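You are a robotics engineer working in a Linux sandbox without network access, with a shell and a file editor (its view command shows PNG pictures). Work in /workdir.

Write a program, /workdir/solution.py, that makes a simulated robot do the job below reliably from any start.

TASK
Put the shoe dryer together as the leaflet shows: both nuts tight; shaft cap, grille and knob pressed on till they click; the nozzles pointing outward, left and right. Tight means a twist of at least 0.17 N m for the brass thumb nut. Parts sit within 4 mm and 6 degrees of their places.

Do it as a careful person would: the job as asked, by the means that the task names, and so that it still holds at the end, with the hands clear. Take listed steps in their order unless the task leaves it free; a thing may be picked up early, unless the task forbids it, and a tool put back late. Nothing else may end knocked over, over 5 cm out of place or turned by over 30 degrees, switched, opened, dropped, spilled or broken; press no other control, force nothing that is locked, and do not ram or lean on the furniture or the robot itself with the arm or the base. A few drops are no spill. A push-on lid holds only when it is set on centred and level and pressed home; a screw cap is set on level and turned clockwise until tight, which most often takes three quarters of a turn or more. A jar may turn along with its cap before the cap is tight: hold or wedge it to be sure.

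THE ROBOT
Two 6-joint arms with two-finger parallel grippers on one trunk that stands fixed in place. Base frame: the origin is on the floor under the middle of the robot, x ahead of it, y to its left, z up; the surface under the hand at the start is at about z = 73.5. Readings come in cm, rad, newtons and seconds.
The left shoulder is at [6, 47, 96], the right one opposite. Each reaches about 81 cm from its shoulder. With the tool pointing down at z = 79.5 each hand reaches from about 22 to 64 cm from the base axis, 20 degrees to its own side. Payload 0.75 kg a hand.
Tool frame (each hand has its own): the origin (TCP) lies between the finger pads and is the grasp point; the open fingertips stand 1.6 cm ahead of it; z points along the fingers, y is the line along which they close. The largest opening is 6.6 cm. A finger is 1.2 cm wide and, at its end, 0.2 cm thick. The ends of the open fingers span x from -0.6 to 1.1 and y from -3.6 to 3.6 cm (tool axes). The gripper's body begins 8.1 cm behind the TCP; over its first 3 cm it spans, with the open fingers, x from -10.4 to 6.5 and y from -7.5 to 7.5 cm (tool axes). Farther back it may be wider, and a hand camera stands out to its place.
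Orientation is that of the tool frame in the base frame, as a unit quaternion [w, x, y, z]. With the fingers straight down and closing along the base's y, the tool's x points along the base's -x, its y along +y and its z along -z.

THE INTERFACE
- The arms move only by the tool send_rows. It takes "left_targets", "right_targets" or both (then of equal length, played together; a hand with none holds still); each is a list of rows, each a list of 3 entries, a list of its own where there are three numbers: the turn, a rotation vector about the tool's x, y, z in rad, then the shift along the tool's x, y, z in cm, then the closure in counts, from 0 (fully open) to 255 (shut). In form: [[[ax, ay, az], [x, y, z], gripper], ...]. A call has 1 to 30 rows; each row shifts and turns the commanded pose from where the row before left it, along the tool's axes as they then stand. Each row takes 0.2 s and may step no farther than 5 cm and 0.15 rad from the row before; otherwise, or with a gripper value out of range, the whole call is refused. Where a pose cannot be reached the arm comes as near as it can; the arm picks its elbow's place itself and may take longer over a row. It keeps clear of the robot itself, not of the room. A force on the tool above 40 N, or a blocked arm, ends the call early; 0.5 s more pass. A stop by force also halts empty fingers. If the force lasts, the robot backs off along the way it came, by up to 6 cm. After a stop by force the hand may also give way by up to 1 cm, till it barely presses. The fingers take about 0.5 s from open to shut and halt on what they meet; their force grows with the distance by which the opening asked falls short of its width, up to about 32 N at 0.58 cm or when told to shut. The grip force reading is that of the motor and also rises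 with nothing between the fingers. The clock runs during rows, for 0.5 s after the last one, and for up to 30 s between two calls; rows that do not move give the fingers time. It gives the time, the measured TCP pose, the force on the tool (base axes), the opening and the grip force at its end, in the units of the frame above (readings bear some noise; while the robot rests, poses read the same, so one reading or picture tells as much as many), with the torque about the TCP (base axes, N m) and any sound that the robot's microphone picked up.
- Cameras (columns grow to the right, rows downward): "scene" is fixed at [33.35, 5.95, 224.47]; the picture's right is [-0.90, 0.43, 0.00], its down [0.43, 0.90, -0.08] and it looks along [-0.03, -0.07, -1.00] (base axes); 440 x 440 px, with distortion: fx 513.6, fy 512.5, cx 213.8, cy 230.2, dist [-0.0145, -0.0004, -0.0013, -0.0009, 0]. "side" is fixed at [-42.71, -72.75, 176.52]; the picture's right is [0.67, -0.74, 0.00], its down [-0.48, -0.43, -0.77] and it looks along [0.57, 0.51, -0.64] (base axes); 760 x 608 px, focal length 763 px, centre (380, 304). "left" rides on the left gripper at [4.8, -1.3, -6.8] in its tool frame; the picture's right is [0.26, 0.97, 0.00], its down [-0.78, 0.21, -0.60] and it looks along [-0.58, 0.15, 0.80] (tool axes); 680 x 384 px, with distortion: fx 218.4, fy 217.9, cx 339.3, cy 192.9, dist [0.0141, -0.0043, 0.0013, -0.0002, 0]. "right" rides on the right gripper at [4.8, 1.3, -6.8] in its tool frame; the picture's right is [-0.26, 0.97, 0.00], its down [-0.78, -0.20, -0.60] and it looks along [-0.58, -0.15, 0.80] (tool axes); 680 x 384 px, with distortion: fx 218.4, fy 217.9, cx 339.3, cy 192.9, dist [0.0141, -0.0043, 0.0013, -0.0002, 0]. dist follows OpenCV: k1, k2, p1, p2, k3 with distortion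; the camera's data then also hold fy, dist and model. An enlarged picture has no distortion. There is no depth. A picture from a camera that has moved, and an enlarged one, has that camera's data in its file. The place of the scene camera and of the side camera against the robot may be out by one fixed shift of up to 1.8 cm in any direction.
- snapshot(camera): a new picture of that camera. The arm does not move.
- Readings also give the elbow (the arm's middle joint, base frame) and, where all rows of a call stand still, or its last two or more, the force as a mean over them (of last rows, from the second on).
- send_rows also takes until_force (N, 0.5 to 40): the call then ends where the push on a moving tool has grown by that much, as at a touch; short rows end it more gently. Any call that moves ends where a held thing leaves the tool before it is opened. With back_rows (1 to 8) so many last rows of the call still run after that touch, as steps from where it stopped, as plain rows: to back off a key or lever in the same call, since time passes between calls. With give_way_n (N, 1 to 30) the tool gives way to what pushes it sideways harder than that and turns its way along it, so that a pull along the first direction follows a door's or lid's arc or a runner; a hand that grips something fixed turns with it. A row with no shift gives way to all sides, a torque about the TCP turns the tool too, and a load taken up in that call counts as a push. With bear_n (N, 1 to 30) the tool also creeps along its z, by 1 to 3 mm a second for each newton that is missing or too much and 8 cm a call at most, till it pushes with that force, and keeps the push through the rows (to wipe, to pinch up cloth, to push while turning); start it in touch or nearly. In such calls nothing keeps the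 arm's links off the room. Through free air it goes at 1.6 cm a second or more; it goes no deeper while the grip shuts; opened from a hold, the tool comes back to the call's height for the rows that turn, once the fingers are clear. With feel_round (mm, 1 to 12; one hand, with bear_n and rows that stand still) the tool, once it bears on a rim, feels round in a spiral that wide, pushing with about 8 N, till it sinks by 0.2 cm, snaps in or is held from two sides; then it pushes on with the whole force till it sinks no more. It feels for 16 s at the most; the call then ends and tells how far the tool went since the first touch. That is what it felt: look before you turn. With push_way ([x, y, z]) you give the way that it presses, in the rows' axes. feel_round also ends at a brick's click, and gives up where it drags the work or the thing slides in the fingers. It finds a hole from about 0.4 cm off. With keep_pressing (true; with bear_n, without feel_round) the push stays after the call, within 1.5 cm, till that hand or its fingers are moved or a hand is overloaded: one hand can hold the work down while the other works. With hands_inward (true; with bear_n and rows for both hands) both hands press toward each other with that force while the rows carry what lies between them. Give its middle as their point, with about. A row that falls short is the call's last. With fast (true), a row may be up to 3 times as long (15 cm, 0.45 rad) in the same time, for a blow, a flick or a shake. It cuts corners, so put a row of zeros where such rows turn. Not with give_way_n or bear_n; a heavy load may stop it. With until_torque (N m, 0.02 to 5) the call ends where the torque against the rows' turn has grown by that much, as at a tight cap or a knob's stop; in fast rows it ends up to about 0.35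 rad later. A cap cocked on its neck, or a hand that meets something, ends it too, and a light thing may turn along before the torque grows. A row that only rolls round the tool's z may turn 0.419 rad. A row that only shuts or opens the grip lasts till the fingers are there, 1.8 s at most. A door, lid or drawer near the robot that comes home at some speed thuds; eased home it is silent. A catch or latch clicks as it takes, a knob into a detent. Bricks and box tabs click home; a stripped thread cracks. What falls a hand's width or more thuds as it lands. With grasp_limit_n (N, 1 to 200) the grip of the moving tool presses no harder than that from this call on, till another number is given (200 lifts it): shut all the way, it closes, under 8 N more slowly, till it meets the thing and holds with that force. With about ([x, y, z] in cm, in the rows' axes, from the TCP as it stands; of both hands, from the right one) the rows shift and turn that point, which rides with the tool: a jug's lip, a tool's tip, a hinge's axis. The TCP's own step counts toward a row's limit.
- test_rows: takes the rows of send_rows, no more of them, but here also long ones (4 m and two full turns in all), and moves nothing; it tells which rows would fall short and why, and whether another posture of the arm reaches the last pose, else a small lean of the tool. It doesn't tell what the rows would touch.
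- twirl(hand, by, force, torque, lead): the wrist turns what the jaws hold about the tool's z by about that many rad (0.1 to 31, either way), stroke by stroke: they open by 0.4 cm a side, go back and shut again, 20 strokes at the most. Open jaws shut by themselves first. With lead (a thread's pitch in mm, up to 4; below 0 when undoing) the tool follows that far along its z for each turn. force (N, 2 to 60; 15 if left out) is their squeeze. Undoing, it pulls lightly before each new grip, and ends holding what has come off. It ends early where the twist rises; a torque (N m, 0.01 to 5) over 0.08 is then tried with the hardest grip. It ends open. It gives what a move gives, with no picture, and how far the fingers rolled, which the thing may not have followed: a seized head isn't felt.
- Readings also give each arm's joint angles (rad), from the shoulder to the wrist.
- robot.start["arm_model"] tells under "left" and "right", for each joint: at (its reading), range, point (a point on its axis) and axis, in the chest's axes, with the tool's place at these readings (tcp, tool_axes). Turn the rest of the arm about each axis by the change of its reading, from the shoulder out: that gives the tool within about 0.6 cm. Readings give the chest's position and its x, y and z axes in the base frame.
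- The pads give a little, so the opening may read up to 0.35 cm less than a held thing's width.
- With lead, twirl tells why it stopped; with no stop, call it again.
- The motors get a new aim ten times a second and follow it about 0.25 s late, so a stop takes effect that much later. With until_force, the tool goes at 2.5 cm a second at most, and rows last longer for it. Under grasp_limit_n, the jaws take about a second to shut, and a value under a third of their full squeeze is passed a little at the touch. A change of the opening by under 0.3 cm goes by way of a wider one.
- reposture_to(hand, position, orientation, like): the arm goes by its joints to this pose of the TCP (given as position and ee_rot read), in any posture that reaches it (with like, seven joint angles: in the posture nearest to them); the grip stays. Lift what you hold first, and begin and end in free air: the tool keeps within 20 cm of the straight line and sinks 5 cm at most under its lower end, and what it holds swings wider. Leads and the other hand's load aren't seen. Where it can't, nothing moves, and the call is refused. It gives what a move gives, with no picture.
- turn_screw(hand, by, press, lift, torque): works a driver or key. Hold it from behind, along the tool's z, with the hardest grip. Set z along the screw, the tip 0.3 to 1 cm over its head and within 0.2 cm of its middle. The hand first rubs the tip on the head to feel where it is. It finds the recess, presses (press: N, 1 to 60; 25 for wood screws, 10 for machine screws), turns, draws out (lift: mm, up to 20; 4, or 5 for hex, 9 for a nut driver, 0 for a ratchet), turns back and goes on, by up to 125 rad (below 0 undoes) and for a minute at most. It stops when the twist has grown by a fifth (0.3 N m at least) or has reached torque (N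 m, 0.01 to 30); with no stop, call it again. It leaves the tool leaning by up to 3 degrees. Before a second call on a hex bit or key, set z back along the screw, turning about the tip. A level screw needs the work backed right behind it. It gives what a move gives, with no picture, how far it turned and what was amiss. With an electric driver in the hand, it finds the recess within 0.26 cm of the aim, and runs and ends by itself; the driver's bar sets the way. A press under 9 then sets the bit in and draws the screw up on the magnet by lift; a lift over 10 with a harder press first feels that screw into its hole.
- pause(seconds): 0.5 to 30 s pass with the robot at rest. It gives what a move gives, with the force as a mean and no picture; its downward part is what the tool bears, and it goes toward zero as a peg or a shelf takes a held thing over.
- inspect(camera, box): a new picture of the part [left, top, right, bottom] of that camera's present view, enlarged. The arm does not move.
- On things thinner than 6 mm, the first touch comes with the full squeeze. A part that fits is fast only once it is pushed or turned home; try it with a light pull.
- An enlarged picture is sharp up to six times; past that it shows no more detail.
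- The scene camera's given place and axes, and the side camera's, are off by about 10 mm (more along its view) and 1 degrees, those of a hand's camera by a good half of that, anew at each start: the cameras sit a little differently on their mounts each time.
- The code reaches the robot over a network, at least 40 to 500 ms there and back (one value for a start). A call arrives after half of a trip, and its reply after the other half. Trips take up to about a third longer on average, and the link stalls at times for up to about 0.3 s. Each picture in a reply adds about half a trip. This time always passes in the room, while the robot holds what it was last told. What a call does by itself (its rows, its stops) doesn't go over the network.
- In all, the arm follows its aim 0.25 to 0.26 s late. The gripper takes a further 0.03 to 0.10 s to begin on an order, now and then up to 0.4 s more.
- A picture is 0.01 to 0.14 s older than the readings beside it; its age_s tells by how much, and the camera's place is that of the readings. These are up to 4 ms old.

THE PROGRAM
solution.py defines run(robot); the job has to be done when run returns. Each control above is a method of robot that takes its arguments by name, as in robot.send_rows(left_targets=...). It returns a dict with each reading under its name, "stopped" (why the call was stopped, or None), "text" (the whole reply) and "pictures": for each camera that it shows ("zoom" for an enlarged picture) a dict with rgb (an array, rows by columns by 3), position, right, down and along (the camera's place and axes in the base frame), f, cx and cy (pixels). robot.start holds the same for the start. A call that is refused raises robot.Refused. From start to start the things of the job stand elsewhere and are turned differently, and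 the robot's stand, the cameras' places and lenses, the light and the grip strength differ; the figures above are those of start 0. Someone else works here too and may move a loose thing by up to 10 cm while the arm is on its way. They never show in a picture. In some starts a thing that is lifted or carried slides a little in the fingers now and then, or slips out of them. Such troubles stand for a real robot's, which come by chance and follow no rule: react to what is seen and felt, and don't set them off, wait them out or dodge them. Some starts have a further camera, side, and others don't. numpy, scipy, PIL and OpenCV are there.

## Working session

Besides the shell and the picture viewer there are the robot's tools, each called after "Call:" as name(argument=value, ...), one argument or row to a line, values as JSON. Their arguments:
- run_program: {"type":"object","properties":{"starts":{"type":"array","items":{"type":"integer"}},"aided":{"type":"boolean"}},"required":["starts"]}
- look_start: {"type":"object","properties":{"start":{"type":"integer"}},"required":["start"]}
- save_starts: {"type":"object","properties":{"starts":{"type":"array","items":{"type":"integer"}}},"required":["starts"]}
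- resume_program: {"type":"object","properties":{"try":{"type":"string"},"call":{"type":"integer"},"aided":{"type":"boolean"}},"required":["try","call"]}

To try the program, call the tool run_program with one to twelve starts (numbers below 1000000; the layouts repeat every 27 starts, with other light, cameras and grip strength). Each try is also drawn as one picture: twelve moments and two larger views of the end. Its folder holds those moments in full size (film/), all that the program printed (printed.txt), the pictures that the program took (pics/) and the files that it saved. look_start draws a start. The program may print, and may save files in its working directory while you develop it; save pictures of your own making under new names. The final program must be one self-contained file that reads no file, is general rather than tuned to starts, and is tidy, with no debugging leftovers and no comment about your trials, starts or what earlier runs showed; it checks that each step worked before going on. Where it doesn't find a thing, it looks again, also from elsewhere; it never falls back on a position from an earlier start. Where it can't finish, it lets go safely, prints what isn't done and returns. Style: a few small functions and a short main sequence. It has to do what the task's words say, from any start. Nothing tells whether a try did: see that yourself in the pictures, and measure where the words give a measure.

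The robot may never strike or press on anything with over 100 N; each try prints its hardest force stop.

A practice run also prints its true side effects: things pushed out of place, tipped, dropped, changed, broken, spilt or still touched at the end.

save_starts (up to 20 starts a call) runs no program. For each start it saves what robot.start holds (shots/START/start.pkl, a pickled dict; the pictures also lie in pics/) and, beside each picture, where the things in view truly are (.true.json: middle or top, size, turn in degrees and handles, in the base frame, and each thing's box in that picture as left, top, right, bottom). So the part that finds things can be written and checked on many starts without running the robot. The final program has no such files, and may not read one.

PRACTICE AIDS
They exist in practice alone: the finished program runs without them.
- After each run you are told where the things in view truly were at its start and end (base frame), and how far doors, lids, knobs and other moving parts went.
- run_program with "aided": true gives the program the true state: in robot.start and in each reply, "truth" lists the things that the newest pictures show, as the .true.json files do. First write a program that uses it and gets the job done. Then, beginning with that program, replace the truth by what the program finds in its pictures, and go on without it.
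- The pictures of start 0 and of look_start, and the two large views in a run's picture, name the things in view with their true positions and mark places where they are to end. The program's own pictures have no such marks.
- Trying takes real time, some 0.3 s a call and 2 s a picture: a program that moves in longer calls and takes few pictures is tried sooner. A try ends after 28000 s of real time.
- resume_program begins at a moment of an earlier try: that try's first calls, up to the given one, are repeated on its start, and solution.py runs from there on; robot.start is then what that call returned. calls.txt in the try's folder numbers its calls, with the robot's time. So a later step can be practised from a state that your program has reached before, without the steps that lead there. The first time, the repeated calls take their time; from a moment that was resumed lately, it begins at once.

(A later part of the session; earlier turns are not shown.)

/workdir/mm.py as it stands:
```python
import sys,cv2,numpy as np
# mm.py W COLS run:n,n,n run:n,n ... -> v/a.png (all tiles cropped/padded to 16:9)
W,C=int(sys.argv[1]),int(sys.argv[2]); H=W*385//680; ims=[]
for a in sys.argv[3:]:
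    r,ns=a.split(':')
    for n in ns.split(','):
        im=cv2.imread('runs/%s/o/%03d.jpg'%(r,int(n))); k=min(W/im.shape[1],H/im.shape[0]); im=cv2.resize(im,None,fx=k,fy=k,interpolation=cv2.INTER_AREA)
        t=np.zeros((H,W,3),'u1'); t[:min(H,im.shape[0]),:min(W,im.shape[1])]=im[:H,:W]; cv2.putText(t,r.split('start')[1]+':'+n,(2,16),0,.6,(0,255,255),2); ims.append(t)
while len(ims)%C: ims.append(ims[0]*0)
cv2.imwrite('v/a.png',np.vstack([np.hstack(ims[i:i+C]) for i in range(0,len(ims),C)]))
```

```bash
cd /workdir; for s in 189 191 208; do echo == $s; sed -n '/INJECT/,$p' runs/035_start$s/log.txt | grep "^Trouble\|^INJECT\|^MOVE\|found nut\|track nut\|FINAL\|== done\|Error" | cut -c1-100 | awk '/track nut/{if(t++>0)next} !/track nut/{t=0} {print}' | tail -n +18 | head -14; done; echo; sed -n '/INJECT/,$p' runs/035_start194/log.txt | grep -v "^     \[o" | sed -n '/seat /,$p' | head -42 | cut -c1-110
```

```text
== 189
  track nut 0.41 118 0.41 [ 0.36  0.18 -0.63] [-1.46 -0.41  0.91]
Trouble: the fingers do not get round the nut
  found nut 0.49 [ 29.59 -13.68  73.9 ] 0.69
MOVE nut right True 3.8 [ 28.97 -13.51  75.56] [ 0.15 -0.04 -0.99] [35.8  -5.16 80.7 ]
  track nut 0.37 145 0.37 [-0.76  0.02  0.2 ] [ 0.    0.15 -2.79]
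Trouble: the nut is not where it was
  found nut 0.52 [79.1  24.79 74.69] 0.0
Trouble: there is no way to get at the part
Trouble: there is no way to get at the part
Trouble: there is no way to get at the part
Trouble: there is no way to get at the part
Trouble: there is no way to get at the part
Trouble: there is no way to get at the part
Trouble: there is no way to get at the part
== 191
  track nut 0.73 143 0.73 [ 0.04 -0.01 -0.05] [-0.17 -0.05  0.01]
  FINAL nut False [-0.04  0.02  0.15 -1.25  0.35 -0.  ]
== done nut call 188 cpu 29 wall 155
== 208
  track nut 0.59 166 0.59 [ 0.26 -0.3   0.05] [-0.09  0.09  0.08]
  FINAL nut False [0.01 0.42 0.09 0.87 0.17 0.  ]
== done nut call 217 cpu 35 wall 198

  seat 0.55 228 [-0.02  0.05  0.03] load off [-0.2   0.05  3.51 -0.1   0.92 -0.03]
  hold 0.62 159 2.27 [-0.05  0.    0.06  0.08 -0.48 -0.1 ]
  seat 0.5 158 [ 0.   -0.03 -0.01] load off [ 0.04 -0.12  1.81 -0.14 -0.2  -0.18]
      0 [ 0.04 -0.12] 0.96 [ 1.4 -0.8  1.2] [0.14 0.2  0.18] [0. 0.]
      1 [-0.03 -0.03] 0.52 [ 1.4 -1.5  1.3] [0.03 0.21 0.13] [0. 0.]
      2 [-0.02 -0.02] 0.44 [ 0.6 -1.1  1.3] [0.04 0.24 0.18] [0. 0.]
      3 [-0.05 -0.03] 0.21 [0.1 0.1 1.5] [0.03 0.21 0.14] [0. 0.]
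      4 [-0.04 -0.05] 0.16 [ 1.2 -1.9  2.6] [0.09 0.34 0.18] [0. 0.]
      5 [-0.03 -0.06] 0.07 [ 1.  -0.8  1.9] [0.09 0.34 0.18] [0. 0.]
      6 [-0.03 -0.06] -0.07 [ 1.3 -2.1  1.4] [0.09 0.33 0.19] [0. 0.]
      7 [-0.03 -0.04] -0.17 [-0.1 -0.9  1.9] [0.19 0.29 0.22] [0. 0.]
      8 [ 0.02 -0.05] -0.18 [ 0.9 -1.   3.3] [0.24 0.39 0.22] [0. 0.]
      9 [ 0.05 -0.07] -0.2 [-1.8 -0.3  4.3] [0.3  0.52 0.25] [0. 0.]
      10 [ 0.11 -0.11] -0.21 [ 1.  -1.5  6.9] [0.44 0.57 0.27] [0. 0.]
      11 [ 0.16 -0.16] -0.23 [ 1.2 -2.8 12.1] [0.69 0.86 0.32] [0. 0.]
      12 [ 0.07 -0.06] -0.19 [ 6.8 -7.5  9.7] [0.88 1.01 0.35] [-0.04  0.04]
      13 [ 0.05 -0.03] -0.19 [ 6.1 -6.8  9.4] [0.88 1.01 0.35] [-0.08  0.04]
      14 [-0.07  0.1 ] -0.23 [ 2.8 -2.8  9.3] [0.79 0.8  0.38] [-0.08  0.08]
      15 [-0.13  0.16] -0.24 [ 1.2 -0.8 10.2] [0.69 0.57 0.36] [-0.12  0.08]
      16 [-0.18  0.21] -0.22 [ 0.2 -0.7  9.8] [0.55 0.52 0.34] [-0.16  0.04]
      17 [-0.23  0.26] -0.19 [-4.   4.9  4.5] [0.3  0.23 0.28] [-0.12  0.  ]
      18 [-0.18  0.19] -0.21 [-6.3  6.5  5.5] [0.18 0.04 0.39] [-0.12  0.  ]
      19 [-0.09  0.07] -0.19 [-5.6  6.8  5.3] [0.27 0.1  0.13] [-0.12  0.  ]
      20 [-0.06  0.01] -0.19 [-6.1  6.8  7. ] [0.33 0.23 0.16] [-0.12  0.  ]
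      21 [-0.04 -0.01] -0.21 [-4.   5.3  6.9] [0.33 0.23 0.16] [-0.16  0.  ]
      22 [-0.02 -0.05] -0.23 [ 2.5 -1.8  8.6] [0.41 0.43 0.14] [-0.24  0.08]
      23 [-0.02 -0.08] -0.2 [-4.9  4.5  5.3] [0.41 0.44 0.14] [ 0.28 -0.2 ]
      24 [ 0.1  -0.19] -0.22 [-6.5  5.9  7.2] [0.37 0.34 0.13] [ 0.28 -0.2 ]
      25 [ 0.19 -0.3 ] -0.22 [-7.6  6.5  6. ] [0.36 0.34 0.12] [ 0.28 -0.2 ]
      26 [ 0.22 -0.34] -0.21 [-4.9  4.7  7. ] [0.33 0.35 0.22] [ 0.28 -0.2 ]
      27 [ 0.23 -0.37] -0.21 [-0.2  0.   7.7] [0.42 0.34 0.4 ] [ 0.32 -0.2 ]
      28 [ 0.25 -0.37] -0.21 [-0.4 -1.1  8. ] [0.46 0.44 0.39] [ 0.32 -0.16]
      29 [ 0.31 -0.38] -0.22 [ 2.1 -3.4 12.7] [0.72 0.48 0.49] [ 0.32 -0.16]
      30 [ 0.33 -0.37] -0.21 [ 4.6 -6.3 11.4] [0.82 0.43 0.52] [ 0.32 -0.12]
  housing 0.59 269 [-0.06  0.07  0.17] [ 0.23 -0.24  0.33]
  hold 0.6 159 2.27 [ 0.04 -0.   -0.05 -0.04  0.42  0.05]
  seat 0.55 219 [-0.01  0.06  0.04] load off [ 0.3  -0.29  3.45 -0.44  0.16 -0.06]
  hold 0.63 159 2.27 [-0.01  0.    0.01 -0.13 -0.19  0.17]
  seat 0.54 167 [ 0.02 -0.02 -0.02] load off [ 0.01 -0.06  1.92 -0.14 -0.28 -0.2 ]
      0 [ 0.01 -0.06] 1.07 [ 0.6 -1.3  1.1] [0.14 0.28 0.2 ] [ 0.32 -0.12]
      1 [-0.09  0.06] 0.25 [-3.6  3.8  0.9] [-0.16 -0.15  0.15] [ 0.32 -0.12]
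      2 [ 0.13 -0.15] 0.16 [-5.2  6.   1.1] [-0.15 -0.12  0.17] [ 0.32 -0.12]
```

```bash
cd /workdir && rm -f v/a.png && sed -n '/INJECT/,$p' runs/035_start194/log.txt | grep -A1 "seat \|hold \|housing " | grep -v "^--" | paste - - | cut -c1-30,95-140 | sed -n 1,12p; grep "fingers\|housing" runs/035_start194/log.txt | head -14; n=$(sed -n '/INJECT/,$p' runs/035_start194/log.txt | grep -A1 "seat " | grep -o "o[0-9][0-9][0-9]" | sed -n 2p | tr -d o); n=$((10#$n)); python mm.py 600 2 035_start194:$((n-2)),$((n-1)),$n,$((n+1))
```

```text
  housing 0.59 917 [0.   0.01 
  hold 0.62 159 2.36 [ 0.   -0
  housing 0.57 284 [-0.04  0.1
  hold 0.59 159 2.27 [-0.04 -0
  seat 0.55 228 [-0.02  0.05   c97
  hold 0.62 159 2.27 [-0.05  0
  seat 0.5 158 [ 0.   -0.03 -0c99
  housing 0.59 269 [-0.06  0.0
  hold 0.6 159 2.27 [ 0.04 -0.
  seat 0.55 219 [-0.01  0.06   c132
  hold 0.63 159 2.27 [-0.01  0
  seat 0.54 167 [ 0.02 -0.02 - c134
left fingers 0.89 [-0.12 -0.28 -0.01]
left fingers 0.91 [-0.    0.   -0.06]
right fingers 0.93 [ 0.04 -0.76 -0.02]
right fingers 0.93 [-0.01  0.02  0.02]
  found housing 0.55 [46.47 -0.91 73.7 ] 1.0
  housing 0.63 780 [-0.26 -1.08 -0.12] [-0.67 -0.03 -1.28]
  housing 0.61 992 [0.19 0.29 0.07] [ 0.56 -0.01 -0.3 ]
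  housing 0.59 968 [-0.42 -0.81  0.33] [-1.13  0.52 -0.9 ]
  housing 0.61 1005 [ 0.08 -0.37 -0.03] [-0.94 -0.18  0.07]
  housing 0.59 917 [0.   0.01 0.  ] [-0.01  0.02 -0.  ]
  housing 0.59 917 [0.   0.01 0.  ] [-0.    0.02  0.  ]
Trouble: the nut is not in the fingers
  housing 0.59 917 [0.   0.01 0.  ] [-0.    0.02  0.  ]
  housing 0.57 284 [-0.04  0.17  0.11] [ 0.38 -0.32  0.37]
```

View /workdir/v/a.png

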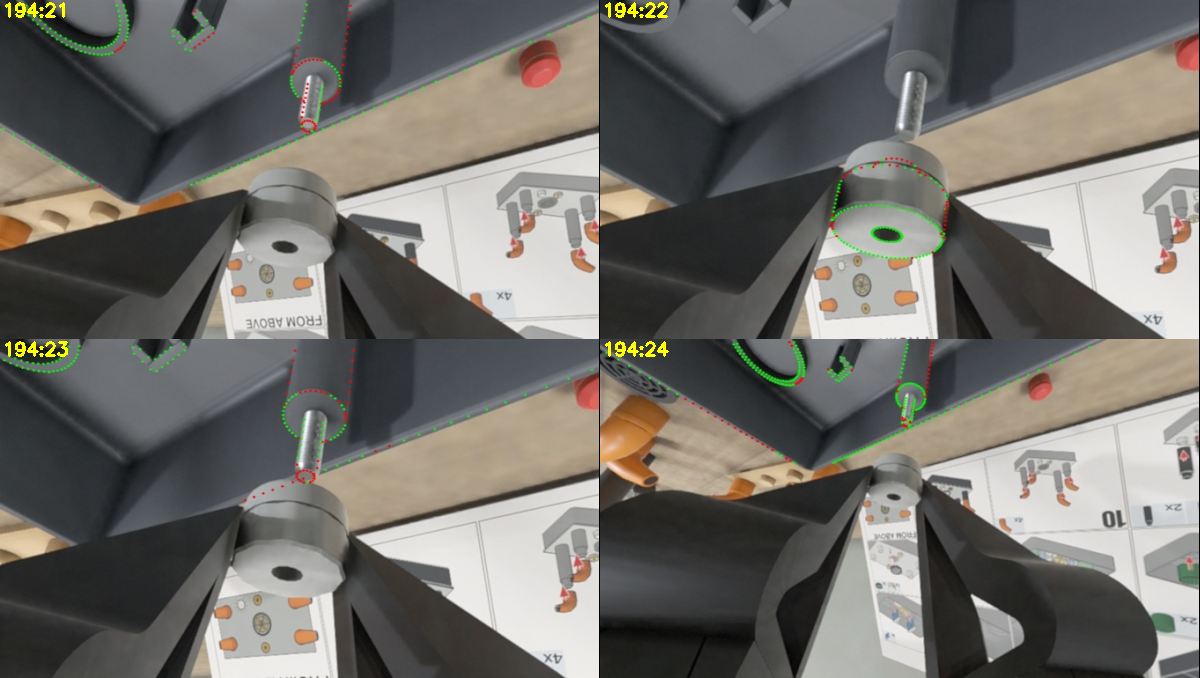

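```bash
cd /workdir && ls && wc -l src/*.py
```

```text
build.py
cal_models.py
calib.py
dev.py
e33.py
e34.py
ed.py
ex.py
exp
grid.py
hfits.pkl
kcal.pkl
kin.py
lg
lint.py
mm.py
mo.py
mont.py
mounts.pkl
nz.py
nz2.py
nz3.py
nz4.py
nz5.py
par_h.pkl
par_p.pkl
pics
pl.py
q1.py
q2.py
q3.py
q4.py
rect.py
runs
sh.py
shots
sl.py
sl2.py
solution.py
src
src_020
src_022
src_029
src_030
src_032
src_033
src_034
st.py
start0
t1.py
t10.py
t11.py
t12.py
t13.py
t14.py
t15.py
t16.py
t16a.log
t16b.log
t17.py
t18.py
t18a.log
t18b.log
t19.py
t2.log
t2.py
t20.py
t21.py
t22.py
t23.py
t24.py
t25.py
t3.py
t30.py
t31.py
t32.py
t33.py
t34.py
t35.py
t36.py
t4.py
t40.py
t41.py
t42.py
t43.py
t44.py
t45.py
t46.py
t47.py
t5.py
t50.py
t51.py
t52.log
t52.py
t53.py
t54.py
t6.py
t60.py
t61.py
t62.py
t63.py
t64.py
t65.py
t66.py
t7.py
t8.py
t9.py
truth.py
v
   244 src/a_geom.py
   143 src/b_models.py
   212 src/c_track.py
   160 src/d_chain.py
   200 src/e_arm.py
   216 src/f_find.py
   188 src/g_plan.py
   293 src/h_bench.py
   277 src/i_cell.py
   475 src/j_hands.py
   163 src/k_job.py
  2571 total
```

```bash
cd /workdir && grep -n "found\|Trouble\|lost" runs/035_start194/log.txt | head -70
```

```text
5:  found housing 0.55 [46.47 -0.91 73.7 ] 1.0
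22:  found lid 0.67 [50.62 30.77 73.52] 1.0
23:  found long tube 0.63 [ 30.9 -37.5  73.5] 1.0
24:  found long tube 0.52 [ 43.05 -50.7   73.5 ] 1.0
25:  found nozzle 0.72 [ 58.96 -20.59  73.41] 1.0
26:  found nozzle 0.69 [ 42.26 -32.98  73.38] 1.0
27:  found nozzle 0.64 [ 55.57 -41.6   73.4 ] 1.0
28:  found nozzle 0.51 [ 42.19 -43.21  73.49] 1.0
29:  found short tube 0.65 [ 30.77 -15.87  73.5 ] 1.0
30:  found short tube 0.62 [ 31.77 -26.77  73.5 ] 1.0
31:  found filter 0.58 [30.66 24.56 74.1 ] 1.0
32:  found filter 0.57 [30.62 28.97 74.1 ] 1.0
33:  found pot 0.6 [38.58 17.25 73.5 ] 1.0
34:  found pot 0.58 [34.77 43.22 73.5 ] 1.0
35:  found fan 0.79 [30.75  4.93 73.5 ] 1.0
36:  found grille 0.64 [ 41.06 -25.39  73.5 ] 1.0
37:  found nut 0.7 [30.6  -4.24 73.5 ] 1.0
38:  found nut 0.54 [ 33.53 -10.87  73.9 ] 0.69
39:  found knob 0.32 [24.02 13.96 74.7 ] -0.0
40:  found cap 0.69 [58.72  5.49 73.5 ] 1.0
41:  found rack 0.39 [ 57.35 -29.97  73.5 ] 1.0
47:Trouble: the nut is not where it was
51:  found lid 0.67 [50.62 30.77 73.52] 1.0
72:Trouble: the nut is not in the fingers
76:  found lid 0.67 [50.62 30.77 73.52] 1.0
77:  found nut 0.75 [27.58 -4.79 73.5 ] 1.0
363:Trouble: the nut does not go in
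382:  found lid 0.21 [50.31 31.19 73.51] 1.0
383:  found long tube 0.63 [ 31.14 -37.66  73.5 ] 1.0
384:  found long tube 0.52 [ 43.39 -50.75  73.5 ] 1.0
385:  found nozzle 0.71 [ 59.06 -20.27  73.45] 1.0
386:  found nozzle 0.69 [ 42.45 -33.03  73.38] 1.0
387:  found nozzle 0.61 [ 55.82 -41.35  73.43] 1.0
388:  found nozzle 0.51 [ 42.47 -43.26  73.5 ] 1.0
389:  found short tube 0.65 [ 30.83 -16.03  73.5 ] 1.0
390:  found short tube 0.62 [ 31.91 -26.93  73.5 ] 1.0
391:  found filter 0.63 [30.41 24.4  74.1 ] 1.0
392:  found filter 0.6 [30.33 28.81 74.1 ] 1.0
393:  found pot 0.61 [38.39 17.15 73.5 ] 1.0
394:  found pot 0.58 [34.37 43.09 73.5 ] 1.0
395:  found fan 0.79 [30.65  4.77 73.5 ] 1.0
396:  found grille 0.64 [ 41.19 -25.47  73.5 ] 1.0
397:  found nut 0.77 [33.27 12.15 73.5 ] 1.0
398:  found knob 0.32 [23.84 13.74 74.7 ] -0.0
399:  found cap 0.69 [58.62  5.55 73.5 ] 1.0
733:Trouble: the nut does not go in
748:  found lid 0.67 [50.41 30.91 73.52] 1.0
1078:Trouble: the nut does not go in
1093:  found lid 0.67 [50.25 30.82 73.52] 1.0
1403:Trouble: the nut does not go in
1419:  found lid 0.67 [50.29 30.85 73.52] 1.0
1420:  found long tube 0.63 [ 30.99 -37.54  73.5 ] 1.0
1421:  found long tube 0.52 [ 43.22 -50.65  73.5 ] 1.0
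1422:  found nozzle 0.7 [ 58.94 -20.21  73.44] 1.0
1423:  found nozzle 0.68 [ 42.3  -32.95  73.37] 1.0
1424:  found nozzle 0.61 [ 55.66 -41.28  73.42] 1.0
1425:  found nozzle 0.51 [ 42.31 -43.16  73.5 ] 1.0
1426:  found short tube 0.65 [ 30.72 -15.92  73.5 ] 1.0
1427:  found short tube 0.62 [ 31.78 -26.81  73.5 ] 1.0
1428:  found filter 0.63 [30.36 24.52 74.1 ] 1.0
1429:  found filter 0.6 [30.29 28.93 74.1 ] 1.0
1430:  found pot 0.61 [38.33 17.26 73.5 ] 1.0
1431:  found pot 0.57 [34.35 43.2  73.5 ] 1.0
1432:  found fan 0.79 [30.56  4.89 73.5 ] 1.0
1433:  found grille 0.65 [ 41.06 -25.37  73.5 ] 1.0
1434:  found nut 0.76 [36.1  34.52 73.5 ] 1.0
1435:  found knob 0.32 [23.78 13.88 74.7 ] -0.0
1436:  found cap 0.69 [58.54  5.63 73.5 ] 1.0
1777:Trouble: the nut does not go in
1794:  found lid 0.67 [50.28 30.85 73.52] 1.0
```

```bash
cd /workdir && ls runs/035_start194 runs/035_start194/o | head -60; ls runs/035_start194/pics | head -40; sed -n 40,100p runs/035_start194/log.txt
```

```text
runs/035_start194:
calls.txt
film
film.png
log.txt
o
over0.pkl
over1.pkl
over2.pkl
pics
printed.txt
solution.py

runs/035_start194/o:
000.jpg
001.jpg
002.jpg
003.jpg
004.jpg
005.jpg
006.jpg
007.jpg
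008.jpg
009.jpg
010.jpg
011.jpg
012.jpg
013.jpg
014.jpg
015.jpg
016.jpg
017.jpg
018.jpg
019.jpg
020.jpg
021.jpg
022.jpg
023.jpg
024.jpg
025.jpg
026.jpg
027.jpg
028.jpg
029.jpg
030.jpg
031.jpg
032.jpg
033.jpg
034.jpg
035.jpg
036.jpg
037.jpg
038.jpg
039.jpg
040.jpg
041.jpg
042.jpg
043.jpg
044.jpg
045.jpg
000_left.json
000_left.png
000_right.json
000_right.png
000_scene.json
000_scene.png
000_side.json
000_side.png
007_zoom.json
007_zoom.png
008_zoom.json
008_zoom.png
009_zoom.json
009_zoom.png
010_zoom.json
010_zoom.png
011_zoom.json
011_zoom.png
012_zoom.json
012_zoom.png
013_zoom.json
013_zoom.png
014_zoom.json
014_zoom.png
015_zoom.json
015_zoom.png
016_zoom.json
016_zoom.png
017_zoom.json
017_zoom.png
018_zoom.json
018_zoom.png
019_zoom.json
019_zoom.png
022_zoom.json
022_zoom.png
024_zoom.json
024_zoom.png
029_zoom.json
029_zoom.png
  found cap 0.69 [58.72  5.49 73.5 ] 1.0
  found rack 0.39 [ 57.35 -29.97  73.5 ] 1.0
     [o005] c36
MOVE nut right True 4.3 [30.58 -4.21 75.57] [ 0.25 -0.28 -0.93] [51.76 -1.18 80.7 ]
  travel right [29.68 -3.22 79.87] risk 1.2 36
  track nut 0.19 129 0.19 [ 2.99 -3.51  1.26] [ 109.73   30.51 -109.74]
     [o006] c39
Trouble: the nut is not where it was
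  travel right [ 24. -66. 106.] risk 1.2 35
  housing 0.59 917 [0.   0.01 0.  ] [-0.    0.02  0.  ]
     [o007] c50
  found lid 0.67 [50.62 30.77 73.52] 1.0
     [o008] c50
MOVE nut right True 4.6 [33.94 -9.61 75.51] [ 0.15 -0.27 -0.95] [51.76 -1.18 80.7 ]
  travel right [33.39 -8.59 80.07] risk 1.1 33
  track nut 0.4 144 0.4 [0.71 0.28 0.08] [-0.09 -0.31 94.99]
     [o009] c53
MOVE nut right True 4.9 [ 32.92 -10.1   75.53] [ 0.23 -0.27 -0.94] [51.76 -1.18 80.7 ]
  travel right [32.08 -9.12 79.94] risk 1.2 31
  track nut 0.58 142 0.58 [-0.45  0.06 -1.01] [ 44.02  24.2  -82.73]
     [o010] c56
MOVE nut right True 4.3 [33.43 -9.95 75.22] [ 0.27 -0.42 -0.87] [51.76 -1.18 80.7 ]
  travel right [32.44 -8.37 79.43] risk 0.8 19
  track nut 0.54 143 0.54 [ 0.01  0.02 -0.56] [ 0.08 -0.05 -0.26]
     [o011] c58
  track nut 0.49 143 0.49 [0.05 0.01 0.06] [ 0.05 -0.02 -0.18]
     [o012] c60
   ease 1.6 left 0.07 [-2.1  2.   7.6] None
  at pick [-0.03  0.02  0.06]
  hold 0.46 136 2.21 [ 0.07  0.01  0.01  0.13 -0.38  0.17]
     [o013] c66
INJECT nut 1 22 [ 33.86 -10.7   78.4 ] [ 0.22 -0.31  0.92]
Trouble: the nut is not in the fingers
  travel right [ 24. -66. 106.] risk 1.3 34
  housing 0.59 917 [0.   0.01 0.  ] [-0.    0.02  0.  ]
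     [o014] c82
  found lid 0.67 [50.62 30.77 73.52] 1.0
  found nut 0.75 [27.58 -4.79 73.5 ] 1.0
     [o015] c82
MOVE nut left True 4.2 [27.63 -4.64 75.59] [-0.15 -0.48 -0.87] [51.76 -1.18 80.7 ]
  travel left [28.19 -2.9  79.75] risk 1.1 33
  track nut 0.67 158 0.67 [ 0.23 -0.13 -0.15] [ 0.26 -0.14 -0.09]
     [o016] c85
  track nut 0.66 156 0.66 [-0.    0.13 -0.01] [ 0.29 -0.07 -2.84]
     [o017] c87
   ease 1.49 left 0.21 [-2.2  4.3  1.2] None
   ease 0.21 left 0.09 [-1.2  3.4  1.3] None
  at pick [-0.07 -0.06  0.01]
  hold 0.62 159 2.36 [ 0.   -0.03 -0.07 -0.25  0.28  0.33]
     [o018] c94
  travel left [51.72 -1.14 86.59] risk 0.6 17
  housing 0.57 284 [-0.04  0.17  0.11] [ 0.38 -0.32  0.37]
     [o019] c96
  hold 0.59 159 2.27 [-0.04 -0.01  0.08  0.05  0.17 -0.07]
     [o020] c97
  seat 0.55 228 [-0.02  0.05  0.03] load off [-0.2   0.05  3.51 -0.1   0.92 -0.03]
     [o021] c97
  hold 0.62 159 2.27 [-0.05  0.    0.06  0.08 -0.48 -0.1 ]
     [o022] c99
  seat 0.5 158 [ 0.   -0.03 -0.01] load off [ 0.04 -0.12  1.81 -0.14 -0.2  -0.18]
     [o023] c99
```

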